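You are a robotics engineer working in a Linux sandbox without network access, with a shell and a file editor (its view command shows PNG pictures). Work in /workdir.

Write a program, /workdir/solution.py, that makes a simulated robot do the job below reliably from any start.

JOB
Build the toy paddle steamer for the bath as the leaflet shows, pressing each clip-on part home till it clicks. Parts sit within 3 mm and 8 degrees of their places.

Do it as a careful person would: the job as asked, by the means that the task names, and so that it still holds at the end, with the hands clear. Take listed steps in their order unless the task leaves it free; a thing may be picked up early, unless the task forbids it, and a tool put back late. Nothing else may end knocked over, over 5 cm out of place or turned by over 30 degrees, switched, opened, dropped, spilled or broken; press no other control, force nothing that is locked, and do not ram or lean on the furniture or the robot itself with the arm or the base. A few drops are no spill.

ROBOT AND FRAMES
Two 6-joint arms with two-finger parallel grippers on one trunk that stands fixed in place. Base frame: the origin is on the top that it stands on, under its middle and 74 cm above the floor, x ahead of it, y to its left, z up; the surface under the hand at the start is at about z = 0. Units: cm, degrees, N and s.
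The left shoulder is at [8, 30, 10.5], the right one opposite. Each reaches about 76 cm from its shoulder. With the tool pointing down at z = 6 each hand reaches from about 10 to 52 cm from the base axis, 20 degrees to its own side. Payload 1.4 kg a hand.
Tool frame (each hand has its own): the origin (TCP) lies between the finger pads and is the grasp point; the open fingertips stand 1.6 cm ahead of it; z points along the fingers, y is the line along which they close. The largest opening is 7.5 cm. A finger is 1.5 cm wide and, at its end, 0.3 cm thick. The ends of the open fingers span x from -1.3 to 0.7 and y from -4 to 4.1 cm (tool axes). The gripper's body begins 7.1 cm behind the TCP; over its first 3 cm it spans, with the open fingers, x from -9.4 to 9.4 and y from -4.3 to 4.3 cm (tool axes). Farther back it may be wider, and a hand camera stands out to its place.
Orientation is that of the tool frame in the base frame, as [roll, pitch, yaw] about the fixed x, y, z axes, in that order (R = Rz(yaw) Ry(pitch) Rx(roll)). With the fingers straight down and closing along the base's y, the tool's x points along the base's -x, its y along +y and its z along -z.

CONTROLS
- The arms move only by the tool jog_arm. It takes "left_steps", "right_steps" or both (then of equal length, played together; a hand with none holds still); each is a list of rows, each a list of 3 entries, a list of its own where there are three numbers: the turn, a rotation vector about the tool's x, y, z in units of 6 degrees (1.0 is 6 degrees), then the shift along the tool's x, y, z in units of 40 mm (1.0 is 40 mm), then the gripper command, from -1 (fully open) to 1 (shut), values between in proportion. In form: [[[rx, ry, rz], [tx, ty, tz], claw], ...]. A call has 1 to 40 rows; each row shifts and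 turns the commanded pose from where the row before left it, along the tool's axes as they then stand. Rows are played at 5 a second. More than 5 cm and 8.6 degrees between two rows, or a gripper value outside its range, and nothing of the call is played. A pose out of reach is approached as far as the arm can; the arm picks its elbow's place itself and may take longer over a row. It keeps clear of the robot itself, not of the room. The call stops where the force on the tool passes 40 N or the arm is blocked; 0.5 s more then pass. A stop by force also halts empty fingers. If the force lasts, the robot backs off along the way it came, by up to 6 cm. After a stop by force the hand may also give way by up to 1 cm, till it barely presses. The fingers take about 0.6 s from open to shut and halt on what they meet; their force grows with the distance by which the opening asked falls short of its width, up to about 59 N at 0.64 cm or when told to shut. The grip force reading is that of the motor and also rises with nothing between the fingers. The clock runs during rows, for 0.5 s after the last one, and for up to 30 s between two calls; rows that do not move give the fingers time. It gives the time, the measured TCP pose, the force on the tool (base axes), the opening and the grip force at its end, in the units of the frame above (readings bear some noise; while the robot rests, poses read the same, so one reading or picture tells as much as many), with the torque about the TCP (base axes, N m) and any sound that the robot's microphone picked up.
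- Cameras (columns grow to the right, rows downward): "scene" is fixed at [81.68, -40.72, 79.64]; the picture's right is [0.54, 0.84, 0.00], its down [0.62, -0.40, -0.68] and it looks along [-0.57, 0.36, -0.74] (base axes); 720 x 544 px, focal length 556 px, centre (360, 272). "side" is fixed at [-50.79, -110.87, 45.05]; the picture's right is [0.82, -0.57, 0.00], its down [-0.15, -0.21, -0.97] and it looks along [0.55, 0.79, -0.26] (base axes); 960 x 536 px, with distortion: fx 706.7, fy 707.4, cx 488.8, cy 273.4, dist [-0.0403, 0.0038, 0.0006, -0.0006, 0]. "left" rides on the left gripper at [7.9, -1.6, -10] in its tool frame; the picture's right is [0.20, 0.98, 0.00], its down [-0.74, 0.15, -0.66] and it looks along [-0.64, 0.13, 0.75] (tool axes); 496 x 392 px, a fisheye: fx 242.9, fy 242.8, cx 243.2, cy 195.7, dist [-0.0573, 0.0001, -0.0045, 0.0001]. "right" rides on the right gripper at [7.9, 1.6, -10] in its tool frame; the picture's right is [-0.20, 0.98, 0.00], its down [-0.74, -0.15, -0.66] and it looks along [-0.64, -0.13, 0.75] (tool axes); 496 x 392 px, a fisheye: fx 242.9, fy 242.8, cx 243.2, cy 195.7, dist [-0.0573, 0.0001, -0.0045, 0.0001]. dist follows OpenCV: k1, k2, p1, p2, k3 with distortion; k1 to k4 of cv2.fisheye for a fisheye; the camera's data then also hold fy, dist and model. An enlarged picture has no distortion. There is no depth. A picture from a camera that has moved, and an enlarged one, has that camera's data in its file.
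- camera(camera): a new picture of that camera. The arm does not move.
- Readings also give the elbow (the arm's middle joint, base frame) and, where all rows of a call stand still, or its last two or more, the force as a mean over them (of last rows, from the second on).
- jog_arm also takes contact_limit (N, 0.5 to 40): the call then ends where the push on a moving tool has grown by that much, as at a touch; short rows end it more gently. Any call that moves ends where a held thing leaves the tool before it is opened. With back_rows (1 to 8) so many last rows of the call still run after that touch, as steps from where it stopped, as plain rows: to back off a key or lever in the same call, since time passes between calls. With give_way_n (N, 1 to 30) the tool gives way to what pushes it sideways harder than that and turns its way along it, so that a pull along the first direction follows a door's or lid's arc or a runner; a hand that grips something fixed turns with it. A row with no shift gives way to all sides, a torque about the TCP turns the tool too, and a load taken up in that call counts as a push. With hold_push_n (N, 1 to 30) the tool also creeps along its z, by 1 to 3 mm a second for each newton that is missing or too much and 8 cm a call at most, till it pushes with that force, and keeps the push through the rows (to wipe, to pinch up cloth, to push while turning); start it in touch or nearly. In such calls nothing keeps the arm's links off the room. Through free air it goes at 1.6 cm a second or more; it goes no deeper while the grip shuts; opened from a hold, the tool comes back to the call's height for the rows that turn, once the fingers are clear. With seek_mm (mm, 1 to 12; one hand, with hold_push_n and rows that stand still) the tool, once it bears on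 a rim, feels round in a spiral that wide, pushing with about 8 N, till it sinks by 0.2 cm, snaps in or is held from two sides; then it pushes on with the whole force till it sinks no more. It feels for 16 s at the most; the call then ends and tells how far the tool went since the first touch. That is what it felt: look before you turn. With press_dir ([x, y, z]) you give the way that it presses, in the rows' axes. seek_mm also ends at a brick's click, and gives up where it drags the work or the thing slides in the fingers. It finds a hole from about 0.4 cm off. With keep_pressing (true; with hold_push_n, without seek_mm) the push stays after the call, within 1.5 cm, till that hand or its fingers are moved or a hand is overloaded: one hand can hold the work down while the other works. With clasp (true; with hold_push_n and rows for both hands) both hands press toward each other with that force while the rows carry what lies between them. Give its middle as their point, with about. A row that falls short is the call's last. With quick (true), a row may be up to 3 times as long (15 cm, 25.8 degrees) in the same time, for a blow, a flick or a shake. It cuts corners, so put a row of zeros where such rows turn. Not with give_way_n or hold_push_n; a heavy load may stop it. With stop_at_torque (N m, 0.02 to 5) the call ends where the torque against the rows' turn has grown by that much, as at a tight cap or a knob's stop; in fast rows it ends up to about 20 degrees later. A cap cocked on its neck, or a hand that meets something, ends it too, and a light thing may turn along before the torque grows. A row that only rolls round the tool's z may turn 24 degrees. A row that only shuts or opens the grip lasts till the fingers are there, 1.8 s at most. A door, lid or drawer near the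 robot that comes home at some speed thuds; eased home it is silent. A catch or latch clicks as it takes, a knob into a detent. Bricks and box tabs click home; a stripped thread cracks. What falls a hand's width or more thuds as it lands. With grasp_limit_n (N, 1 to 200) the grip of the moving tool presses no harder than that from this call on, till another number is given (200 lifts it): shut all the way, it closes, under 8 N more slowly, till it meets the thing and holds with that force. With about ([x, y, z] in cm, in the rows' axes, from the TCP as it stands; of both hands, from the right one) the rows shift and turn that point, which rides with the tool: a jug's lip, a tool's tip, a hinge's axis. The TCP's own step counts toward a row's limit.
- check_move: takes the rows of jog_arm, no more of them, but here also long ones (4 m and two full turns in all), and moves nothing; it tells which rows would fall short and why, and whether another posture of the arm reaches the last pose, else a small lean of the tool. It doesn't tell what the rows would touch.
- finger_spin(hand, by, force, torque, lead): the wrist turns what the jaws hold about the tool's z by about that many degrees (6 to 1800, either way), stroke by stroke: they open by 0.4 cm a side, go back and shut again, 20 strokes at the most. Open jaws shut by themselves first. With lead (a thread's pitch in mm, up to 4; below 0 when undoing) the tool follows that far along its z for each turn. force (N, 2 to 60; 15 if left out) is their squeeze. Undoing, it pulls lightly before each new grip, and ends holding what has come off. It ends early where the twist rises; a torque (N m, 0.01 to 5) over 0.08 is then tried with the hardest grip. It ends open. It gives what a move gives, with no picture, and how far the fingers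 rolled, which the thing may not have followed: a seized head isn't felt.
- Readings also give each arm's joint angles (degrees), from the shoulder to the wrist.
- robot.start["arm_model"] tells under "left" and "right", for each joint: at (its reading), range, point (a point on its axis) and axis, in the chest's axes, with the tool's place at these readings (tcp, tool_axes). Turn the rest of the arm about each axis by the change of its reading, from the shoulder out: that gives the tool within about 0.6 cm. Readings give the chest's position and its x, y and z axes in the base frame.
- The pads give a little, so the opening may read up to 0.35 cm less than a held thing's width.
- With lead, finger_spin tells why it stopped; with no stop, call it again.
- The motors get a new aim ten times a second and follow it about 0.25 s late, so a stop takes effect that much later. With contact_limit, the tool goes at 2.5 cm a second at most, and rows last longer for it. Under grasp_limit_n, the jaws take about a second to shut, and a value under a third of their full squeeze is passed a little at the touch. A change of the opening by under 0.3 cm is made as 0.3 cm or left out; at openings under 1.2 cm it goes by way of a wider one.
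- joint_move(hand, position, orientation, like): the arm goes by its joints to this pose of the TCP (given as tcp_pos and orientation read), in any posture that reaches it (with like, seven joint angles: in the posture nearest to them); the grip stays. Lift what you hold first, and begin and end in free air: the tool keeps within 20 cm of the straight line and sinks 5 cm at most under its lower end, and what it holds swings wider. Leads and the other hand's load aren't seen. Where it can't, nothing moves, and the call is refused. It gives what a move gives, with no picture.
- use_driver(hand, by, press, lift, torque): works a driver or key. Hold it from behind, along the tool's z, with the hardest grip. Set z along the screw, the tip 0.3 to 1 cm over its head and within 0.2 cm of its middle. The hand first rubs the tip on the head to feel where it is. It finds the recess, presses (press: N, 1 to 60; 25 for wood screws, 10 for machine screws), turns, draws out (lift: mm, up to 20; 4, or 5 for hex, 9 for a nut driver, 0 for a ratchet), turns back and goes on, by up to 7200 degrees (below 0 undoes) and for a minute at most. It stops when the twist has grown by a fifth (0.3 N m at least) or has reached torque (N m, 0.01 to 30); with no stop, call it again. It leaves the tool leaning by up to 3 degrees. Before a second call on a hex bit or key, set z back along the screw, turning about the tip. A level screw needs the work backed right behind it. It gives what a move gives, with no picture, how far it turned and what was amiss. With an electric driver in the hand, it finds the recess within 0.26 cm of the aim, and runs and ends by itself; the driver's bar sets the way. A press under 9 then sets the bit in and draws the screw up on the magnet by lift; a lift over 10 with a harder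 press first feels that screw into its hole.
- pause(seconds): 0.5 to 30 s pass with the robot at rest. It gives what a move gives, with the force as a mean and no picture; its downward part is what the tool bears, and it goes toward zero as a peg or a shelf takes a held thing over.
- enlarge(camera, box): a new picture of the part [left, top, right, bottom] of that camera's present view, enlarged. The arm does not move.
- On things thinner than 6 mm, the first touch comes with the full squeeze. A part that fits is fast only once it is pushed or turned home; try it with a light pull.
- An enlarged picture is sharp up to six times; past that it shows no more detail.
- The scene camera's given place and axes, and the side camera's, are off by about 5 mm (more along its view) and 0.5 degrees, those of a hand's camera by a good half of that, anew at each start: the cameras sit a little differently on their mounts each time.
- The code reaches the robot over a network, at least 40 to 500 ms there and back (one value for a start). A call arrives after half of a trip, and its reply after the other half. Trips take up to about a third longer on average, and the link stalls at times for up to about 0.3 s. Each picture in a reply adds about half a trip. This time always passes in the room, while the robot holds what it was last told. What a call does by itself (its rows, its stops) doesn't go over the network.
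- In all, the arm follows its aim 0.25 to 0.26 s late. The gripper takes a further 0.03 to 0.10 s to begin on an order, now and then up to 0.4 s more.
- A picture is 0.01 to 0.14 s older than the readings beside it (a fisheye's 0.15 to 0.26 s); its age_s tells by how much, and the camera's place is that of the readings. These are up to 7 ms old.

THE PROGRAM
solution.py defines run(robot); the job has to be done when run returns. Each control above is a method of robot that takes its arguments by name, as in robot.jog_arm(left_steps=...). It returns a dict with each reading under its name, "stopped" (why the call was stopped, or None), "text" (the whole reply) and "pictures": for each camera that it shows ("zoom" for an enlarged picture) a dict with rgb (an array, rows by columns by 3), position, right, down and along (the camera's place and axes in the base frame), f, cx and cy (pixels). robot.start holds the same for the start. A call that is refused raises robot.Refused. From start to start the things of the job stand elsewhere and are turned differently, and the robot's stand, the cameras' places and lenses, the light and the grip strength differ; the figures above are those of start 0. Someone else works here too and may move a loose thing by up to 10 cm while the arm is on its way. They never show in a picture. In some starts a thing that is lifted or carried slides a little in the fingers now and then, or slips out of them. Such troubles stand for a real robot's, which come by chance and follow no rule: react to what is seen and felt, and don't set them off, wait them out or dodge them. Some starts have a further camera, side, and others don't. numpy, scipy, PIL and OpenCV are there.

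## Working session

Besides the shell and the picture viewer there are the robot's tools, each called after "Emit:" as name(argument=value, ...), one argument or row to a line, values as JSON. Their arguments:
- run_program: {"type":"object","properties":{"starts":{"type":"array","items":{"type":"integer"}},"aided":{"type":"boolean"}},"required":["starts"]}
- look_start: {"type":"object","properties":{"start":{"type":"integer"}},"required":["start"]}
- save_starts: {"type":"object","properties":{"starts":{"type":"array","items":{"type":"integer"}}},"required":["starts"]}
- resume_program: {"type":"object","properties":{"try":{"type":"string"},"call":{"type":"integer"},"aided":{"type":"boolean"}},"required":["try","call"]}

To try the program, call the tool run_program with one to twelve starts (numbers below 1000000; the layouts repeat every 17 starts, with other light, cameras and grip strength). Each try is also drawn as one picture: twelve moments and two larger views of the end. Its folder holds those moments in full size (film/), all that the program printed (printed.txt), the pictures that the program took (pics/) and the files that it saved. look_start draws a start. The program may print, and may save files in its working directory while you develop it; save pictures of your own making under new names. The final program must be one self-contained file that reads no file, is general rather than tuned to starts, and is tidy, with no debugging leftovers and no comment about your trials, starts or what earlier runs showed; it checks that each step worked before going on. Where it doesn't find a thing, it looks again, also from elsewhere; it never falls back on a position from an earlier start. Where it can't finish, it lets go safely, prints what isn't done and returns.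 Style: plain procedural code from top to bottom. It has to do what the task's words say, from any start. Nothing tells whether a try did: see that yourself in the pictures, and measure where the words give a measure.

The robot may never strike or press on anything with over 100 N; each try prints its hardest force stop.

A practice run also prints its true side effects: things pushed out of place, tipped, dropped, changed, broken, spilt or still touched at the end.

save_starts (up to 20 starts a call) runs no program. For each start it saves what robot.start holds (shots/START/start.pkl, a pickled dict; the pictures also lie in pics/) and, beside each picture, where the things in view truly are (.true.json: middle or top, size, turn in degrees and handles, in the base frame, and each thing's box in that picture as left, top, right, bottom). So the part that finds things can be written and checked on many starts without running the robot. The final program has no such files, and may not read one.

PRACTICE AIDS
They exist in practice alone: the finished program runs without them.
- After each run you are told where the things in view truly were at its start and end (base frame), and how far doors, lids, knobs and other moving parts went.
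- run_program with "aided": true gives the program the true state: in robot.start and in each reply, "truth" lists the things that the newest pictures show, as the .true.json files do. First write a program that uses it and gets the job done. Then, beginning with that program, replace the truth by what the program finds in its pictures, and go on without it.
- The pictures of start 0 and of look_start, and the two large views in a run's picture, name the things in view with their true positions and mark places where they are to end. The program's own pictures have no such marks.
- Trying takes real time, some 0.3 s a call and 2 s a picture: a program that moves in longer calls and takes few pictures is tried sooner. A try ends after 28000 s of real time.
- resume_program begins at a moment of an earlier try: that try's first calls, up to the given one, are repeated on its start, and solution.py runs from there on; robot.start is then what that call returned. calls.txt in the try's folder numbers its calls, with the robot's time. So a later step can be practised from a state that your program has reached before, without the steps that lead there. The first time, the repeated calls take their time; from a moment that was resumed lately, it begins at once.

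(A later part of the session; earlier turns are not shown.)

Emit:
run_program(
  starts=[0,2,3],
)

```text
start 0: the program ran to its end; ended at 143 s after 148 calls; force stops 0; side effects: none; picture: runs/019_start0/film.png
truly, at the start (base frame, cm): ballast weight middle [45.0, 27.9, 2.1], turned 72.0 degrees; clockwork motor middle [39.2, 23.4, 3.6], turned 88.0 degrees; paddle shaft middle [38.4, 13.4, 3.5], turned -90.0 degrees; boat deck middle [16.9, -7.8, 1.9], turned -97.0 degrees; life ring middle [15.2, 23.1, 0.4], turned 155.0 degrees; life ring middle [19.9, 8.4, 1.3], turned 30.0 degrees; cargo barrel middle [38.0, 33.7, 0.8], turned 1.0 degrees; lookout basket middle [10.6, 14.1, 0.8], turned -42.0 degrees; winding knob middle [34.3, 22.8, 1.5], turned 138.0 degrees; boat cabin middle [40.0, -31.1, 2.9], turned -90.0 degrees; paddle guard middle [26.4, -29.5, 2.4], turned -90.0 degrees; boat funnel middle [43.5, -23.3, 1.9], turned 44.0 degrees; paddle guard middle [20.5, -36.0, 2.1], turned 71.0 degrees; boat funnel middle [45.8, -36.0, 1.8], turned -117.0 degrees; wheelhouse middle [24.9, -49.4, 1.3], turned 92.0 degrees; wheelhouse roof middle [31.4, -46.8, 1.4], turned -131.0 degrees
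truly, at the end (base frame, cm): ballast weight middle [45.0, 27.9, 2.1], turned 72.0 degrees; clockwork motor middle [39.2, 23.4, 3.6], turned 88.0 degrees; paddle shaft middle [38.4, 13.4, 3.5], turned -90.0 degrees; boat deck middle [16.9, -7.8, 1.9], turned -97.0 degrees; life ring middle [15.2, 23.1, 0.4], turned 155.0 degrees; life ring middle [19.9, 8.4, 1.3], turned 30.0 degrees; cargo barrel middle [38.0, 33.7, 0.8], turned 1.0 degrees; lookout basket middle [10.6, 14.1, 0.8], turned -42.0 degrees; winding knob middle [34.3, 22.8, 1.5], turned 138.0 degrees; boat cabin middle [40.0, -31.1, 2.9], turned -90.0 degrees; paddle guard middle [26.4, -29.5, 2.4], turned -90.0 degrees; boat funnel middle [43.5, -23.3, 1.9], turned 44.0 degrees; paddle guard middle [20.5, -36.0, 2.1], turned 71.0 degrees; boat funnel middle [45.8, -36.0, 1.8], turned -117.0 degrees; wheelhouse middle [24.9, -49.4, 1.3], turned 92.0 degrees; wheelhouse roof middle [31.4, -46.8, 1.4], turned -131.0 degrees
missing []

start 2: the program ran to its end; ended at 194 s after 166 calls; force stops 0; side effects: none; picture: runs/019_start2/film.png
truly, at the start (base frame, cm): ballast weight middle [36.2, 13.4, 2.1], turned -67.0 degrees; clockwork motor middle [46.0, 23.6, 3.2], turned -37.0 degrees; paddle shaft middle [43.4, 3.4, 3.5], turned -90.0 degrees; boat deck middle [28.6, -17.5, 2.5], turned -90.0 degrees; life ring middle [21.0, 18.2, 1.1], turned -104.0 degrees; life ring middle [22.3, 3.1, 1.3], turned -160.0 degrees; cargo barrel middle [45.8, 10.8, 2.2], turned -62.0 degrees; lookout basket middle [29.6, -1.3, 1.7], turned -46.0 degrees; winding knob middle [52.4, 8.8, 0.8], turned -38.0 degrees; boat cabin middle [47.2, -43.9, 2.9], turned 7.0 degrees; paddle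 guard middle [31.8, -42.2, 2.1], turned 51.0 degrees; boat funnel middle [40.8, -32.7, 1.9], turned 82.0 degrees; paddle guard middle [21.3, -41.9, 2.1], turned 146.0 degrees; boat funnel middle [38.9, -46.9, 1.9], turned 19.0 degrees; wheelhouse middle [50.8, -53.3, 2.4], turned 91.0 degrees; wheelhouse roof middle [37.4, -55.2, 1.7], turned 143.0 degrees
truly, at the end (base frame, cm): ballast weight middle [36.2, 13.4, 2.1], turned -67.0 degrees; clockwork motor middle [46.0, 23.6, 3.2], turned -37.0 degrees; paddle shaft middle [43.4, 3.4, 3.5], turned -90.0 degrees; boat deck middle [28.6, -17.5, 2.5], turned -90.0 degrees; life ring middle [21.0, 18.2, 1.1], turned -104.0 degrees; life ring middle [22.3, 3.1, 1.3], turned -160.0 degrees; cargo barrel middle [45.8, 10.8, 2.2], turned -62.0 degrees; lookout basket middle [29.6, -1.3, 1.7], turned -46.0 degrees; winding knob middle [52.4, 8.8, 0.8], turned -38.0 degrees; boat cabin middle [47.2, -43.9, 2.9], turned 7.0 degrees; paddle guard middle [31.8, -42.2, 2.1], turned 51.0 degrees; boat funnel middle [40.8, -32.7, 1.9], turned 82.0 degrees; paddle guard middle [21.3, -41.9, 2.1], turned 146.0 degrees; boat funnel middle [38.9, -46.9, 1.9], turned 19.0 degrees; wheelhouse middle [50.8, -53.3, 2.4], turned 91.0 degrees; wheelhouse roof middle [37.4, -55.2, 1.7], turned 143.0 degrees
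missing []

start 3: the program ran to its end; ended at 147 s after 124 calls; force stops 0; side effects: none; picture: runs/019_start3/film.png
truly, at the start (base frame, cm): ballast weight middle [38.9, 33.0, 2.1], turned 57.0 degrees; clockwork motor middle [53.8, 27.6, 3.1], turned 14.0 degrees; paddle shaft middle [35.8, 14.9, 3.5], turned -98.0 degrees; boat deck middle [28.6, -2.5, 2.5], turned -90.0 degrees; life ring middle [31.0, 33.5, 1.3], turned -64.0 degrees; life ring middle [28.9, 26.5, 1.3], turned -120.0 degrees; cargo barrel middle [45.6, 21.9, 2.2], turned 139.0 degrees; lookout basket middle [15.4, 16.1, 0.8], turned -97.0 degrees; winding knob middle [43.9, 28.3, 1.5], turned 51.0 degrees; boat cabin middle [47.4, -25.0, 2.9], turned -90.0 degrees; paddle guard middle [31.4, -24.5, 2.4], turned -90.0 degrees; boat funnel middle [39.4, -22.0, 3.2], turned -90.0 degrees; paddle guard middle [23.9, -39.0, 2.1], turned 22.0 degrees; boat funnel middle [36.2, -34.1, 1.9], turned 70.0 degrees; wheelhouse middle [53.0, -26.6, 1.5], turned -176.0 degrees; wheelhouse roof middle [41.3, -36.4, 1.7], turned 101.0 degrees
truly, at the end (base frame, cm): ballast weight middle [38.9, 33.0, 2.1], turned 57.0 degrees; clockwork motor middle [53.8, 27.6, 3.1], turned 14.0 degrees; paddle shaft middle [35.8, 14.9, 3.5], turned -98.0 degrees; boat deck middle [28.6, -2.5, 2.5], turned -90.0 degrees; life ring middle [31.0, 33.5, 1.3], turned -64.0 degrees; life ring middle [28.9, 26.5, 1.3], turned -120.0 degrees; cargo barrel middle [45.6, 21.9, 2.2], turned 139.0 degrees; lookout basket middle [15.4, 16.1, 0.8], turned -97.0 degrees; winding knob middle [43.9, 28.3, 1.5], turned 51.0 degrees; boat cabin middle [47.4, -25.0, 2.9], turned -90.0 degrees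; paddle guard middle [31.4, -24.5, 2.4], turned -90.0 degrees; boat funnel middle [39.4, -22.0, 3.2], turned -90.0 degrees; paddle guard middle [23.9, -39.0, 2.1], turned 22.0 degrees; boat funnel middle [36.2, -34.1, 1.9], turned 70.0 degrees; wheelhouse middle [53.0, -26.6, 1.5], turned -176.0 degrees; wheelhouse roof middle [41.3, -36.4, 1.7], turned 101.0 degrees
missing []
```

Emit:
run_program(
  starts=[1,4,5,6,7,8,9],
)

```text
start 1: the program ran to its end; ended at 107 s after 94 calls; force stops 0; side effects: none; picture: runs/020_start1/film.png
truly, at the start (base frame, cm): ballast weight middle [53.1, 30.9, 1.6], turned 6.0 degrees; clockwork motor middle [45.8, 34.0, 3.2], turned -34.0 degrees; paddle shaft middle [36.5, 11.6, 3.5], turned 64.0 degrees; boat deck middle [28.6, -7.5, 2.5], turned -90.0 degrees; life ring middle [24.3, 10.4, 1.3], turned 78.0 degrees; life ring middle [23.7, 34.9, 0.4], turned 81.0 degrees; cargo barrel middle [45.7, 24.6, 2.2], turned -96.0 degrees; lookout basket middle [29.3, 26.6, 1.7], turned 14.0 degrees; winding knob middle [38.7, 25.1, 1.5], turned -37.0 degrees; boat cabin middle [47.4, -30.0, 2.9], turned -90.0 degrees; paddle guard middle [32.1, -31.6, 2.1], turned -136.0 degrees; boat funnel middle [40.8, -23.1, 1.9], turned 90.0 degrees; paddle guard middle [16.1, -12.7, 1.2], turned -92.0 degrees; boat funnel middle [48.3, -50.5, 1.0], turned 79.0 degrees; wheelhouse middle [42.3, -47.0, 2.1], turned 29.0 degrees; wheelhouse roof middle [31.2, -24.0, 1.7], turned 91.0 degrees
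truly, at the end (base frame, cm): ballast weight middle [53.1, 30.9, 1.6], turned 6.0 degrees; clockwork motor middle [45.8, 34.0, 3.2], turned -34.0 degrees; paddle shaft middle [36.5, 11.6, 3.5], turned 64.0 degrees; boat deck middle [28.6, -7.5, 2.5], turned -90.0 degrees; life ring middle [24.3, 10.4, 1.3], turned 78.0 degrees; life ring middle [23.7, 34.9, 0.4], turned 81.0 degrees; cargo barrel middle [45.7, 24.6, 2.2], turned -96.0 degrees; lookout basket middle [29.3, 26.6, 1.7], turned 14.0 degrees; winding knob middle [38.7, 25.1, 1.5], turned -37.0 degrees; boat cabin middle [47.4, -30.0, 2.9], turned -90.0 degrees; paddle guard middle [32.1, -31.6, 2.1], turned -136.0 degrees; boat funnel middle [40.8, -23.1, 1.9], turned 90.0 degrees; paddle guard middle [16.1, -12.7, 1.2], turned -92.0 degrees; boat funnel middle [48.3, -50.5, 1.0], turned 79.0 degrees; wheelhouse middle [42.3, -47.0, 2.1], turned 29.0 degrees; wheelhouse roof middle [31.2, -24.0, 1.7], turned 91.0 degrees
missing []

start 4: the program ran to its end; ended at 104 s after 78 calls; force stops 0; side effects: none; picture: runs/020_start4/film.png
truly, at the start (base frame, cm): ballast weight middle [32.5, 15.8, 2.1], turned 106.0 degrees; clockwork motor middle [47.3, 28.6, 3.6], turned 102.0 degrees; paddle shaft middle [43.4, 13.4, 3.5], turned -90.0 degrees; boat deck middle [28.6, -7.5, 2.5], turned -90.0 degrees; life ring middle [16.5, 7.7, 0.4], turned 96.0 degrees; life ring middle [10.0, 16.0, 0.4], turned 135.0 degrees; cargo barrel middle [52.5, 17.4, 1.3], turned -107.0 degrees; lookout basket middle [27.3, 31.3, 1.7], turned 3.0 degrees; winding knob middle [38.3, 26.5, 1.5], turned -157.0 degrees; boat cabin middle [47.6, -33.1, 2.9], turned 79.0 degrees; paddle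 guard middle [36.3, -36.2, 2.1], turned 179.0 degrees; boat funnel middle [50.0, -18.0, 1.9], turned 164.0 degrees; paddle guard middle [17.1, -19.4, 1.2], turned 140.0 degrees; boat funnel middle [45.2, -43.7, 1.9], turned -33.0 degrees; wheelhouse middle [50.6, -42.6, 2.4], turned 161.0 degrees; wheelhouse roof middle [31.9, -24.6, 1.7], turned 23.0 degrees
truly, at the end (base frame, cm): ballast weight middle [32.5, 15.8, 2.1], turned 106.0 degrees; clockwork motor middle [47.3, 28.6, 3.6], turned 102.0 degrees; paddle shaft middle [43.4, 13.4, 3.5], turned -90.0 degrees; boat deck middle [28.6, -7.5, 2.5], turned -90.0 degrees; life ring middle [16.5, 7.7, 0.4], turned 96.0 degrees; life ring middle [10.0, 16.0, 0.4], turned 135.0 degrees; cargo barrel middle [52.5, 17.4, 1.3], turned -107.0 degrees; lookout basket middle [27.3, 31.3, 1.7], turned 3.0 degrees; winding knob middle [38.3, 26.5, 1.5], turned -157.0 degrees; boat cabin middle [47.6, -33.1, 2.9], turned 79.0 degrees; paddle guard middle [36.3, -36.2, 2.1], turned 179.0 degrees; boat funnel middle [50.0, -18.0, 1.9], turned 164.0 degrees; paddle guard middle [17.1, -19.4, 1.2], turned 140.0 degrees; boat funnel middle [45.2, -43.7, 1.9], turned -33.0 degrees; wheelhouse middle [50.6, -42.6, 2.4], turned 161.0 degrees; wheelhouse roof middle [31.9, -24.6, 1.7], turned 23.0 degrees
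missing []

start 5: the program ran to its end; ended at 164 s after 126 calls; force stops 0; side effects: none; picture: runs/020_start5/film.png
truly, at the start (base frame, cm): ballast weight middle [50.5, 44.9, 1.3], turned 90.0 degrees; clockwork motor middle [35.9, 37.5, 3.6], turned -28.0 degrees; paddle shaft middle [43.4, 23.4, 3.5], turned -90.0 degrees; boat deck middle [20.6, 2.1, 1.6], turned -169.0 degrees; life ring middle [29.9, 19.7, 1.3], turned -135.0 degrees; life ring middle [32.4, 45.9, 0.4], turned 63.0 degrees; cargo barrel middle [50.1, 34.2, 2.2], turned -108.0 degrees; lookout basket middle [19.9, 18.1, 0.8], turned 86.0 degrees; winding knob middle [43.3, 38.9, 1.5], turned 175.0 degrees; boat cabin middle [40.3, -23.6, 2.9], turned -46.0 degrees; paddle guard middle [30.4, -11.8, 2.1], turned -173.0 degrees; boat funnel middle [41.2, -14.8, 1.9], turned 23.0 degrees; paddle guard middle [15.3, -14.1, 1.2], turned -172.0 degrees; boat funnel middle [34.3, -39.0, 1.0], turned -101.0 degrees; wheelhouse middle [52.8, -28.9, 1.5], turned 2.0 degrees; wheelhouse roof middle [44.0, -36.6, 1.5], turned 76.0 degrees
truly, at the end (base frame, cm): ballast weight middle [50.5, 44.9, 1.3], turned 90.0 degrees; clockwork motor middle [35.9, 37.5, 3.6], turned -28.0 degrees; paddle shaft middle [43.4, 23.4, 3.5], turned -90.0 degrees; boat deck middle [20.6, 2.1, 1.6], turned -169.0 degrees; life ring middle [29.9, 19.7, 1.3], turned -135.0 degrees; life ring middle [32.4, 45.9, 0.4], turned 63.0 degrees; cargo barrel middle [50.1, 34.2, 2.2], turned -108.0 degrees; lookout basket middle [19.9, 18.1, 0.8], turned 86.0 degrees; winding knob middle [43.3, 38.9, 1.5], turned 175.0 degrees; boat cabin middle [40.3, -23.6, 2.9], turned -46.0 degrees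; paddle guard middle [30.4, -11.8, 2.1], turned -173.0 degrees; boat funnel middle [41.2, -14.8, 1.9], turned 23.0 degrees; paddle guard middle [15.3, -14.1, 1.2], turned -172.0 degrees; boat funnel middle [34.3, -39.0, 1.0], turned -101.0 degrees; wheelhouse middle [52.8, -28.9, 1.5], turned 2.0 degrees; wheelhouse roof middle [44.0, -36.6, 1.5], turned 76.0 degrees
missing []

start 6: the program ran to its end; ended at 84 s after 83 calls; force stops 0; side effects: none; picture: runs/020_start6/film.png
truly, at the start (base frame, cm): ballast weight middle [52.9, 28.9, 1.6], turned 93.0 degrees; clockwork motor middle [34.8, 33.9, 3.2], turned -136.0 degrees; paddle shaft middle [43.4, 13.4, 3.5], turned -90.0 degrees; boat deck middle [22.0, -8.7, 1.9], turned 53.0 degrees; life ring middle [4.5, 10.0, 0.4], turned -27.0 degrees; life ring middle [20.9, 35.2, 0.4], turned -154.0 degrees; cargo barrel middle [47.0, 26.8, 2.2], turned 165.0 degrees; lookout basket middle [31.3, 12.4, 1.7], turned 66.0 degrees; winding knob middle [40.6, 30.5, 1.5], turned -33.0 degrees; boat cabin middle [47.4, -30.0, 2.9], turned -90.0 degrees; paddle guard middle [37.2, -29.0, 2.1], turned -165.0 degrees; boat funnel middle [39.9, -23.8, 1.9], turned -28.0 degrees; paddle guard middle [25.9, -39.5, 2.1], turned 97.0 degrees; boat funnel middle [42.5, -50.2, 1.0], turned 131.0 degrees; wheelhouse middle [49.6, -45.6, 2.4], turned 134.0 degrees; wheelhouse roof middle [37.7, -36.3, 1.7], turned 157.0 degrees
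truly, at the end (base frame, cm): ballast weight middle [52.9, 28.9, 1.6], turned 93.0 degrees; clockwork motor middle [34.8, 33.9, 3.2], turned -136.0 degrees; paddle shaft middle [43.4, 13.4, 3.5], turned -90.0 degrees; boat deck middle [22.0, -8.7, 1.9], turned 53.0 degrees; life ring middle [4.5, 10.0, 0.4], turned -27.0 degrees; life ring middle [20.9, 35.2, 0.4], turned -154.0 degrees; cargo barrel middle [47.0, 26.8, 2.2], turned 165.0 degrees; lookout basket middle [31.3, 12.4, 1.7], turned 66.0 degrees; winding knob middle [40.6, 30.5, 1.5], turned -33.0 degrees; boat cabin middle [47.4, -30.0, 2.9], turned -90.0 degrees; paddle guard middle [37.2, -29.0, 2.1], turned -165.0 degrees; boat funnel middle [39.9, -23.8, 1.9], turned -28.0 degrees; paddle guard middle [25.9, -39.5, 2.1], turned 97.0 degrees; boat funnel middle [42.5, -50.2, 1.0], turned 131.0 degrees; wheelhouse middle [49.6, -45.6, 2.4], turned 134.0 degrees; wheelhouse roof middle [37.7, -36.3, 1.7], turned 157.0 degrees
missing []

start 7: the program ran to its end; ended at 100 s after 110 calls; force stops 0; side effects: none; picture: runs/020_start7/film.png
truly, at the start (base frame, cm): ballast weight middle [53.9, 38.0, 1.3], turned -56.0 degrees; clockwork motor middle [47.4, 26.0, 3.6], turned -90.0 degrees; paddle shaft middle [43.4, 18.4, 3.5], turned -90.0 degrees; boat deck middle [28.6, -2.5, 2.5], turned -90.0 degrees; life ring middle [28.8, 26.9, 1.3], turned -35.0 degrees; life ring middle [29.2, 41.8, 0.4], turned -105.0 degrees; cargo barrel middle [36.8, 29.6, 2.2], turned 142.0 degrees; lookout basket middle [14.4, 16.1, 0.8], turned -161.0 degrees; winding knob middle [38.2, 34.9, 1.5], turned -87.0 degrees; boat cabin middle [47.4, -25.0, 2.9], turned -90.0 degrees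; paddle guard middle [31.4, -24.5, 2.4], turned -90.0 degrees; boat funnel middle [42.0, -24.9, 1.9], turned -80.0 degrees; paddle guard middle [16.2, -4.9, 1.2], turned 85.0 degrees; boat funnel middle [40.6, -34.5, 1.9], turned 22.0 degrees; wheelhouse middle [36.7, -40.4, 2.4], turned 48.0 degrees; wheelhouse roof middle [49.8, -42.3, 1.3], turned 49.0 degrees
truly, at the end (base frame, cm): ballast weight middle [53.9, 38.0, 1.3], turned -56.0 degrees; clockwork motor middle [47.4, 26.0, 3.6], turned -90.0 degrees; paddle shaft middle [43.4, 18.4, 3.5], turned -90.0 degrees; boat deck middle [28.6, -2.5, 2.5], turned -90.0 degrees; life ring middle [28.8, 26.9, 1.3], turned -35.0 degrees; life ring middle [29.2, 41.8, 0.4], turned -105.0 degrees; cargo barrel middle [36.8, 29.6, 2.2], turned 142.0 degrees; lookout basket middle [14.4, 16.1, 0.8], turned -161.0 degrees; winding knob middle [38.2, 34.9, 1.5], turned -87.0 degrees; boat cabin middle [47.4, -25.0, 2.9], turned -90.0 degrees; paddle guard middle [31.4, -24.5, 2.4], turned -90.0 degrees; boat funnel middle [42.0, -24.9, 1.9], turned -80.0 degrees; paddle guard middle [16.2, -4.9, 1.2], turned 85.0 degrees; boat funnel middle [40.6, -34.5, 1.9], turned 22.0 degrees; wheelhouse middle [36.7, -40.4, 2.4], turned 48.0 degrees; wheelhouse roof middle [49.8, -42.3, 1.3], turned 49.0 degrees
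missing []

start 8: the program ran to its end; ended at 121 s after 105 calls; force stops 0; side effects: none; picture: runs/020_start8/film.png
truly, at the start (base frame, cm): ballast weight middle [44.3, 24.9, 2.1], turned 60.0 degrees; clockwork motor middle [53.8, 25.0, 2.7], turned -103.0 degrees; paddle shaft middle [43.4, 13.4, 3.5], turned -90.0 degrees; boat deck middle [22.1, -4.1, 1.7], turned 148.0 degrees; life ring middle [21.0, 6.4, 1.1], turned 143.0 degrees; life ring middle [28.1, 34.8, 0.4], turned 142.0 degrees; cargo barrel middle [39.9, 23.3, 2.2], turned -176.0 degrees; lookout basket middle [19.8, 31.3, 0.8], turned 180.0 degrees; winding knob middle [50.2, 34.2, 0.6], turned -30.0 degrees; boat cabin middle [37.4, -39.8, 2.9], turned 89.0 degrees; paddle guard middle [31.4, -29.5, 2.4], turned -90.0 degrees; boat funnel middle [39.4, -27.0, 3.2], turned -90.0 degrees; paddle guard middle [21.9, -24.2, 2.1], turned -66.0 degrees; boat funnel middle [36.5, -31.6, 1.9], turned -4.0 degrees; wheelhouse middle [50.0, -38.0, 2.4], turned 106.0 degrees; wheelhouse roof middle [50.0, -46.8, 1.4], turned 178.0 degrees
truly, at the end (base frame, cm): ballast weight middle [44.3, 24.9, 2.1], turned 60.0 degrees; clockwork motor middle [53.8, 25.0, 2.7], turned -103.0 degrees; paddle shaft middle [43.4, 13.4, 3.5], turned -90.0 degrees; boat deck middle [22.1, -4.1, 1.7], turned 148.0 degrees; life ring middle [21.0, 6.4, 1.1], turned 143.0 degrees; life ring middle [28.1, 34.8, 0.4], turned 142.0 degrees; cargo barrel middle [39.9, 23.3, 2.2], turned -176.0 degrees; lookout basket middle [19.8, 31.3, 0.8], turned 180.0 degrees; winding knob middle [50.2, 34.2, 0.6], turned -30.0 degrees; boat cabin middle [37.4, -39.8, 2.9], turned 89.0 degrees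; paddle guard middle [31.4, -29.5, 2.4], turned -90.0 degrees; boat funnel middle [39.4, -27.0, 3.2], turned -90.0 degrees; paddle guard middle [21.9, -24.2, 2.1], turned -66.0 degrees; boat funnel middle [36.5, -31.6, 1.9], turned -4.0 degrees; wheelhouse middle [50.0, -38.0, 2.4], turned 106.0 degrees; wheelhouse roof middle [50.0, -46.8, 1.4], turned 178.0 degrees
missing []

start 9: the program ran to its end; ended at 103 s after 83 calls; force stops 0; side effects: none; picture: runs/020_start9/film.png
truly, at the start (base frame, cm): ballast weight middle [44.2, 25.6, 2.1], turned -36.0 degrees; clockwork motor middle [47.3, 19.3, 3.6], turned 0.0 degrees; paddle shaft middle [43.4, 13.4, 3.5], turned -90.0 degrees; boat deck middle [25.9, -1.9, 2.5], turned 104.0 degrees; life ring middle [22.0, 19.4, 1.3], turned -152.0 degrees; life ring middle [12.5, 15.4, 0.4], turned 138.0 degrees; cargo barrel middle [36.6, 27.4, 2.2], turned -66.0 degrees; lookout basket middle [27.9, 23.8, 1.7], turned -173.0 degrees; winding knob middle [35.5, 31.7, 1.5], turned 74.0 degrees; boat cabin middle [47.4, -30.0, 2.9], turned -90.0 degrees; paddle guard middle [32.6, -33.4, 2.1], turned 66.0 degrees; boat funnel middle [42.7, -25.5, 1.9], turned -5.0 degrees; paddle guard middle [20.6, -34.6, 1.9], turned 67.0 degrees; boat funnel middle [31.7, -21.7, 1.9], turned -72.0 degrees; wheelhouse middle [49.9, -43.7, 2.4], turned 64.0 degrees; wheelhouse roof middle [42.0, -43.0, 1.7], turned -116.0 degrees
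truly, at the end (base frame, cm): ballast weight middle [44.2, 25.6, 2.1], turned -36.0 degrees; clockwork motor middle [47.3, 19.3, 3.6], turned 0.0 degrees; paddle shaft middle [43.4, 13.4, 3.5], turned -90.0 degrees; boat deck middle [25.9, -1.9, 2.5], turned 104.0 degrees; life ring middle [22.0, 19.4, 1.3], turned -152.0 degrees; life ring middle [12.5, 15.4, 0.4], turned 138.0 degrees; cargo barrel middle [36.6, 27.4, 2.2], turned -66.0 degrees; lookout basket middle [27.9, 23.8, 1.7], turned -173.0 degrees; winding knob middle [35.5, 31.7, 1.5], turned 74.0 degrees; boat cabin middle [47.4, -30.0, 2.9], turned -90.0 degrees; paddle guard middle [32.6, -33.4, 2.1], turned 66.0 degrees; boat funnel middle [42.7, -25.5, 1.9], turned -5.0 degrees; paddle guard middle [20.6, -34.6, 1.9], turned 67.0 degrees; boat funnel middle [31.7, -21.7, 1.9], turned -72.0 degrees; wheelhouse middle [49.9, -43.7, 2.4], turned 64.0 degrees; wheelhouse roof middle [42.0, -43.0, 1.7], turned -116.0 degrees
missing []
```

Emit:
run_program(
  starts=[10,11,12,13,14,15,16],
)

```text
start 10: the program ran to its end; ended at 138 s after 114 calls; force stops 0; side effects: none; picture: runs/021_start10/film.png
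truly, at the start (base frame, cm): ballast weight middle [44.2, 15.1, 2.1], turned -4.0 degrees; clockwork motor middle [50.1, 11.6, 3.6], turned 95.0 degrees; paddle shaft middle [43.4, 3.4, 3.5], turned -90.0 degrees; boat deck middle [27.3, -11.9, 2.5], turned 83.0 degrees; life ring middle [20.0, 4.0, 0.4], turned 92.0 degrees; life ring middle [13.0, 6.2, 0.4], turned 142.0 degrees; cargo barrel middle [43.1, 19.2, 2.2], turned 82.0 degrees; lookout basket middle [19.9, 10.4, 1.1], turned 89.0 degrees; winding knob middle [37.5, 20.6, 1.5], turned 176.0 degrees; boat cabin middle [46.7, -41.1, 2.9], turned -121.0 degrees; paddle guard middle [34.0, -40.9, 2.1], turned 124.0 degrees; boat funnel middle [50.0, -27.2, 1.9], turned 166.0 degrees; paddle guard middle [17.1, -40.3, 1.2], turned 109.0 degrees; boat funnel middle [34.1, -57.7, 1.0], turned -84.0 degrees; wheelhouse middle [45.2, -57.3, 2.1], turned -138.0 degrees; wheelhouse roof middle [49.5, -50.5, 1.7], turned -92.0 degrees
truly, at the end (base frame, cm): ballast weight middle [44.2, 15.1, 2.1], turned -4.0 degrees; clockwork motor middle [50.1, 11.6, 3.6], turned 95.0 degrees; paddle shaft middle [43.4, 3.4, 3.5], turned -90.0 degrees; boat deck middle [27.3, -11.9, 2.5], turned 83.0 degrees; life ring middle [20.0, 4.0, 0.4], turned 92.0 degrees; life ring middle [13.0, 6.2, 0.4], turned 142.0 degrees; cargo barrel middle [43.1, 19.2, 2.2], turned 82.0 degrees; lookout basket middle [19.9, 10.4, 1.1], turned 89.0 degrees; winding knob middle [37.5, 20.6, 1.5], turned 176.0 degrees; boat cabin middle [46.7, -41.1, 2.9], turned -121.0 degrees; paddle guard middle [34.0, -40.9, 2.1], turned 124.0 degrees; boat funnel middle [50.1, -26.6, 1.9], turned 78.0 degrees; paddle guard middle [17.1, -40.3,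 1.2], turned 109.0 degrees; boat funnel middle [34.1, -57.7, 1.0], turned -84.0 degrees; wheelhouse middle [45.2, -57.3, 2.1], turned -138.0 degrees; wheelhouse roof middle [49.5, -50.5, 1.7], turned -92.0 degrees
missing []

start 11: the program ran to its end; ended at 101 s after 81 calls; force stops 0; side effects: none; picture: runs/021_start11/film.png
truly, at the start (base frame, cm): ballast weight middle [40.2, 34.9, 1.3], turned -114.0 degrees; clockwork motor middle [48.2, 34.3, 3.0], turned 149.0 degrees; paddle shaft middle [43.4, 13.4, 3.5], turned -90.0 degrees; boat deck middle [23.7, -7.9, 2.0], turned 178.0 degrees; life ring middle [25.3, 7.5, 1.3], turned -24.0 degrees; life ring middle [30.5, 32.4, 1.1], turned 147.0 degrees; cargo barrel middle [50.9, 25.4, 2.2], turned -157.0 degrees; lookout basket middle [9.1, 4.3, 0.8], turned 166.0 degrees; winding knob middle [38.7, 28.7, 1.5], turned -169.0 degrees; boat cabin middle [40.2, -42.0, 2.9], turned -69.0 degrees; paddle guard middle [31.4, -29.5, 2.4], turned -90.0 degrees; boat funnel middle [51.2, -12.5, 1.8], turned 90.0 degrees; paddle guard middle [23.1, -38.3, 2.1], turned -45.0 degrees; boat funnel middle [30.5, -17.3, 1.9], turned 126.0 degrees; wheelhouse middle [37.3, -27.3, 2.4], turned -160.0 degrees; wheelhouse roof middle [50.6, -46.9, 1.4], turned -13.0 degrees
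truly, at the end (base frame, cm): ballast weight middle [40.2, 34.9, 1.3], turned -114.0 degrees; clockwork motor middle [48.2, 34.3, 3.0], turned 149.0 degrees; paddle shaft middle [43.4, 13.4, 3.5], turned -90.0 degrees; boat deck middle [23.7, -7.9, 2.0], turned 178.0 degrees; life ring middle [25.3, 7.5, 1.3], turned -24.0 degrees; life ring middle [30.5, 32.4, 1.1], turned 147.0 degrees; cargo barrel middle [50.9, 25.4, 2.2], turned -157.0 degrees; lookout basket middle [9.1, 4.3, 0.8], turned 166.0 degrees; winding knob middle [38.7, 28.7, 1.5], turned -169.0 degrees; boat cabin middle [40.2, -42.0, 2.9], turned -69.0 degrees; paddle guard middle [31.4, -29.5, 2.4], turned -90.0 degrees; boat funnel middle [51.2, -12.5, 1.8], turned 90.0 degrees; paddle guard middle [23.1, -38.3, 2.1], turned -45.0 degrees; boat funnel middle [30.5, -17.3, 1.9], turned 126.0 degrees; wheelhouse middle [37.3, -27.3, 2.4], turned -160.0 degrees; wheelhouse roof middle [50.6, -46.9, 1.4], turned -13.0 degrees
missing []

start 12: the program ran to its end; ended at 124 s after 113 calls; force stops 0; side effects: none; picture: runs/021_start12/film.png
truly, at the start (base frame, cm): ballast weight middle [38.5, 43.2, 1.7], turned -149.0 degrees; clockwork motor middle [53.3, 30.3, 3.2], turned 139.0 degrees; paddle shaft middle [43.4, 23.4, 3.5], turned -90.0 degrees; boat deck middle [23.4, 7.6, 2.1], turned -6.0 degrees; life ring middle [20.0, 29.0, 0.4], turned -150.0 degrees; cargo barrel middle [34.5, 40.9, 2.2], turned 167.0 degrees; lookout basket middle [14.2, 19.9, 0.8], turned 7.0 degrees; winding knob middle [44.7, 31.5, 1.5], turned -117.0 degrees; boat cabin middle [49.9, -22.3, 2.9], turned -2.0 degrees; paddle guard middle [31.4, -19.5, 2.4], turned -90.0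 degrees; boat funnel middle [39.2, -13.8, 1.9], turned 134.0 degrees; paddle guard middle [20.2, -18.8, 1.8], turned 43.0 degrees; boat funnel middle [35.6, -19.6, 1.9], turned 131.0 degrees; wheelhouse middle [41.1, -37.0, 2.1], turned -173.0 degrees; wheelhouse roof middle [48.4, -28.6, 1.7], turned -83.0 degrees; boat mast middle [32.4, -30.5, 5.5], turned -90.0 degrees
truly, at the end (base frame, cm): ballast weight middle [38.5, 43.2, 1.7], turned -149.0 degrees; clockwork motor middle [53.3, 30.3, 3.2], turned 139.0 degrees; paddle shaft middle [43.4, 23.4, 3.5], turned -90.0 degrees; boat deck middle [23.4, 7.6, 2.1], turned -6.0 degrees; life ring middle [20.7, 20.6, 0.9], turned 154.0 degrees; life ring middle [20.0, 29.0, 0.4], turned -150.0 degrees; cargo barrel middle [34.5, 40.9, 2.2], turned 167.0 degrees; lookout basket middle [14.2, 19.9, 0.8], turned 7.0 degrees; winding knob middle [44.7, 31.5, 1.5], turned -117.0 degrees; boat cabin middle [49.9, -22.3, 2.9], turned -2.0 degrees; paddle guard middle [31.4, -19.5, 2.4], turned -90.0 degrees; boat funnel middle [39.2, -13.8, 1.9], turned 134.0 degrees; paddle guard middle [20.2, -18.8, 1.8], turned 43.0 degrees; boat funnel middle [35.6, -19.6, 1.9], turned 131.0 degrees; wheelhouse middle [41.1, -37.0, 2.1], turned -173.0 degrees; wheelhouse roof middle [48.4, -28.6, 1.7], turned -83.0 degrees
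missing []

start 13: the program ran to its end; ended at 133 s after 136 calls; force stops 0; side effects: none; picture: runs/021_start13/film.png
truly, at the start (base frame, cm): ballast weight middle [47.7, 10.2, 2.1], turned -95.0 degrees; clockwork motor middle [41.4, 21.3, 3.6], turned 84.0 degrees; paddle shaft middle [38.6, 5.4, 3.5], turned -12.0 degrees; boat deck middle [21.9, -17.0, 1.7], turned 179.0 degrees; life ring middle [14.1, 12.4, 0.4], turned -175.0 degrees; life ring middle [26.0, 15.5, 1.3], turned -178.0 degrees; cargo barrel middle [36.5, 19.7, 2.2], turned 179.0 degrees; lookout basket middle [25.5, 25.8, 0.8], turned -100.0 degrees; winding knob middle [45.5, 22.7, 0.9], turned 97.0 degrees; boat cabin middle [47.4, -40.0, 2.9], turned -90.0 degrees; paddle guard middle [31.4, -39.5, 2.4], turned -90.0 degrees; boat funnel middle [42.3, -36.9, 1.9], turned 26.0 degrees; paddle guard middle [29.7, -55.5, 2.1], turned 11.0 degrees; boat funnel middle [36.2, -45.6, 1.9], turned -45.0 degrees; wheelhouse middle [36.5, -36.7, 2.4], turned 40.0 degrees; wheelhouse roof middle [38.2, -55.7, 1.7], turned -112.0 degrees
truly, at the end (base frame, cm): ballast weight middle [47.7, 10.2, 2.1], turned -95.0 degrees; clockwork motor middle [41.4, 21.3, 3.6], turned 84.0 degrees; paddle shaft middle [38.6, 5.4, 3.5], turned -12.0 degrees; boat deck middle [21.9, -17.0, 1.7], turned 179.0 degrees; life ring middle [14.1, 12.4, 0.4], turned -175.0 degrees; life ring middle [26.0, 15.5, 1.3], turned -178.0 degrees; cargo barrel middle [36.5, 19.7, 2.2], turned 179.0 degrees; lookout basket middle [25.5, 25.8, 0.8], turned -100.0 degrees; winding knob middle [45.5, 22.7, 0.9], turned 97.0 degrees; boat cabin middle [47.4, -40.0, 2.9], turned -90.0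 degrees; paddle guard middle [31.4, -39.5, 2.4], turned -90.0 degrees; boat funnel middle [42.3, -36.9, 1.9], turned 26.0 degrees; paddle guard middle [29.7, -55.5, 2.1], turned 11.0 degrees; boat funnel middle [36.2, -45.6, 1.9], turned -45.0 degrees; wheelhouse middle [36.5, -36.7, 2.4], turned 40.0 degrees; wheelhouse roof middle [38.2, -55.7, 1.7], turned -112.0 degrees
missing []

start 14: the program ran to its end; ended at 115 s after 101 calls; force stops 0; side effects: none; picture: runs/021_start14/film.png
truly, at the start (base frame, cm): ballast weight middle [51.6, 33.5, 1.6], turned 84.0 degrees; clockwork motor middle [44.8, 24.5, 3.6], turned -43.0 degrees; paddle shaft middle [43.4, 13.4, 3.5], turned -90.0 degrees; boat deck middle [21.5, 2.8, 1.9], turned 32.0 degrees; life ring middle [19.6, 10.7, 0.4], turned 106.0 degrees; life ring middle [25.0, 25.8, 1.3], turned -62.0 degrees; cargo barrel middle [37.4, 26.6, 2.2], turned 125.0 degrees; lookout basket middle [17.2, 35.6, 0.8], turned -127.0 degrees; winding knob middle [41.9, 32.8, 1.0], turned 178.0 degrees; boat cabin middle [47.4, -30.0, 2.9], turned -90.0 degrees; paddle guard middle [31.4, -29.5, 2.4], turned -90.0 degrees; boat funnel middle [39.4, -27.0, 3.2], turned -90.0 degrees; paddle guard middle [24.3, -39.6, 2.1], turned -52.0 degrees; boat funnel middle [47.6, -48.9, 1.0], turned -107.0 degrees; wheelhouse middle [37.7, -41.7, 2.4], turned -12.0 degrees; wheelhouse roof middle [43.0, -47.3, 1.3], turned 148.0 degrees
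truly, at the end (base frame, cm): ballast weight middle [51.6, 33.5, 1.6], turned 84.0 degrees; clockwork motor middle [44.8, 24.5, 3.6], turned -43.0 degrees; paddle shaft middle [43.4, 13.4, 3.5], turned -90.0 degrees; boat deck middle [21.5, 2.8, 1.9], turned 32.0 degrees; life ring middle [19.6, 10.7, 0.4], turned 106.0 degrees; life ring middle [25.0, 25.8, 1.3], turned -62.0 degrees; cargo barrel middle [37.4, 26.6, 2.2], turned 125.0 degrees; lookout basket middle [17.2, 35.6, 0.8], turned -127.0 degrees; winding knob middle [41.9, 32.8, 1.0], turned 178.0 degrees; boat cabin middle [47.4, -30.0, 2.9], turned -90.0 degrees; paddle guard middle [31.4, -29.5, 2.4], turned -90.0 degrees; boat funnel middle [39.4, -27.0, 3.2], turned -90.0 degrees; paddle guard middle [24.3, -39.6, 2.1], turned -52.0 degrees; boat funnel middle [47.6, -48.9, 1.0], turned -107.0 degrees; wheelhouse middle [37.7, -41.7, 2.4], turned -12.0 degrees; wheelhouse roof middle [43.0, -47.3, 1.3], turned 148.0 degrees
missing []

start 15: the program ran to its end; ended at 139 s after 115 calls; force stops 0; side effects: none; picture: runs/021_start15/film.png
truly, at the start (base frame, cm): ballast weight middle [42.8, 26.9, 2.1], turned 99.0 degrees; clockwork motor middle [45.9, 32.2, 3.6], turned 171.0 degrees; paddle shaft middle [43.4, 18.4, 3.5], turned -90.0 degrees; boat deck middle [21.8, -3.6, 1.9], turned 175.0 degrees; life ring middle [14.8, 41.9, 0.4], turned 15.0 degrees; life ring middle [30.8, 14.9, 1.3], turned 43.0 degrees; cargo barrel middle [47.3, 39.3, 0.8], turned 18.0 degrees; lookout basket middle [18.4, 17.9, 0.8], turned 17.0 degrees; winding knob middle [41.0, 35.6, 1.5], turned 153.0 degrees; boat cabin middle [46.6, -26.1, 2.9], turned -58.0 degrees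; paddle guard middle [31.4, -24.5, 2.4], turned -90.0 degrees; boat funnel middle [52.5, -14.5, 1.0], turned -1.0 degrees; paddle guard middle [23.2, -27.1, 2.1], turned 12.0 degrees; boat funnel middle [46.4, -39.6, 1.9], turned 92.0 degrees; wheelhouse middle [42.2, -42.7, 2.0], turned -173.0 degrees; wheelhouse roof middle [52.0, -36.3, 1.5], turned -159.0 degrees
truly, at the end (base frame, cm): ballast weight middle [42.8, 26.9, 2.1], turned 99.0 degrees; clockwork motor middle [45.9, 32.2, 3.6], turned 171.0 degrees; paddle shaft middle [43.4, 18.4, 3.5], turned -90.0 degrees; boat deck middle [21.8, -3.6, 1.9], turned 175.0 degrees; life ring middle [14.8, 41.9, 0.4], turned 15.0 degrees; life ring middle [30.8, 14.9, 1.3], turned 43.0 degrees; cargo barrel middle [47.3, 39.3, 0.8], turned 18.0 degrees; lookout basket middle [18.4, 17.9, 0.8], turned 17.0 degrees; winding knob middle [41.0, 35.6, 1.5], turned 153.0 degrees; boat cabin middle [46.6, -26.1, 2.9], turned -58.0 degrees; paddle guard middle [31.4, -24.5, 2.4], turned -90.0 degrees; boat funnel middle [52.5, -14.5, 1.0], turned -1.0 degrees; paddle guard middle [23.2, -27.1, 2.1], turned 12.0 degrees; boat funnel middle [46.4, -39.6, 1.9], turned 92.0 degrees; wheelhouse middle [42.2, -42.7, 2.0], turned -173.0 degrees; wheelhouse roof middle [52.0, -36.3, 1.5], turned -159.0 degrees
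missing []

start 16: the program ran to its end; ended at 165 s after 192 calls; force stops 0; side effects: none; picture: runs/021_start16/film.png
truly, at the start (base frame, cm): ballast weight middle [46.9, 31.2, 2.1], turned -149.0 degrees; clockwork motor middle [34.2, 23.9, 3.6], turned 46.0 degrees; paddle shaft middle [43.4, 13.4, 3.5], turned -90.0 degrees; boat deck middle [28.6, -7.5, 2.5], turned -90.0 degrees; life ring middle [21.4, 31.8, 1.0], turned -136.0 degrees; life ring middle [22.1, 24.6, 1.3], turned -179.0 degrees; cargo barrel middle [52.5, 32.6, 1.3], turned 136.0 degrees; lookout basket middle [13.0, 18.8, 0.8], turned -13.0 degrees; winding knob middle [43.4, 25.2, 1.5], turned -6.0 degrees; boat cabin middle [47.4, -30.0, 2.9], turned -90.0 degrees; paddle guard middle [34.8, -47.5, 1.8], turned -93.0 degrees; boat funnel middle [49.8, -19.5, 1.9], turned 31.0 degrees; paddle guard middle [14.9, -20.0, 1.2], turned -31.0 degrees; boat funnel middle [50.1, -45.1, 1.9], turned 130.0 degrees; wheelhouse middle [32.6, -32.7, 2.4], turned 2.0 degrees; wheelhouse roof middle [34.0, -26.5, 1.7], turned -95.0 degrees
truly, at the end (base frame, cm): ballast weight middle [46.9, 31.2, 2.1], turned -149.0 degrees; clockwork motor middle [34.2, 23.9, 3.6], turned 46.0 degrees; paddle shaft middle [43.4, 13.4, 3.5], turned -90.0 degrees; boat deck middle [28.6, -7.5, 2.5], turned -90.0 degrees; life ring middle [21.4, 31.8, 1.0], turned -136.0 degrees; life ring middle [22.1, 24.6, 1.3], turned -179.0 degrees; cargo barrel middle [52.5, 32.6, 1.3], turned 136.0 degrees; lookout basket middle [13.0, 18.8, 0.8], turned -13.0 degrees; winding knob middle [43.4, 25.2, 1.5], turned -6.0 degrees; boat cabin middle [47.4, -30.0, 2.9], turned -90.0 degrees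; paddle guard middle [34.8, -47.5, 1.8], turned -93.0 degrees; boat funnel middle [49.8, -19.5, 1.9], turned 31.0 degrees; paddle guard middle [14.9, -20.0, 1.2], turned -31.0 degrees; boat funnel middle [50.1, -45.1, 1.9], turned 130.0 degrees; wheelhouse middle [32.6, -32.7, 2.4], turned 2.0 degrees; wheelhouse roof middle [34.0, -26.5, 1.7], turned -95.0 degrees
missing []
```

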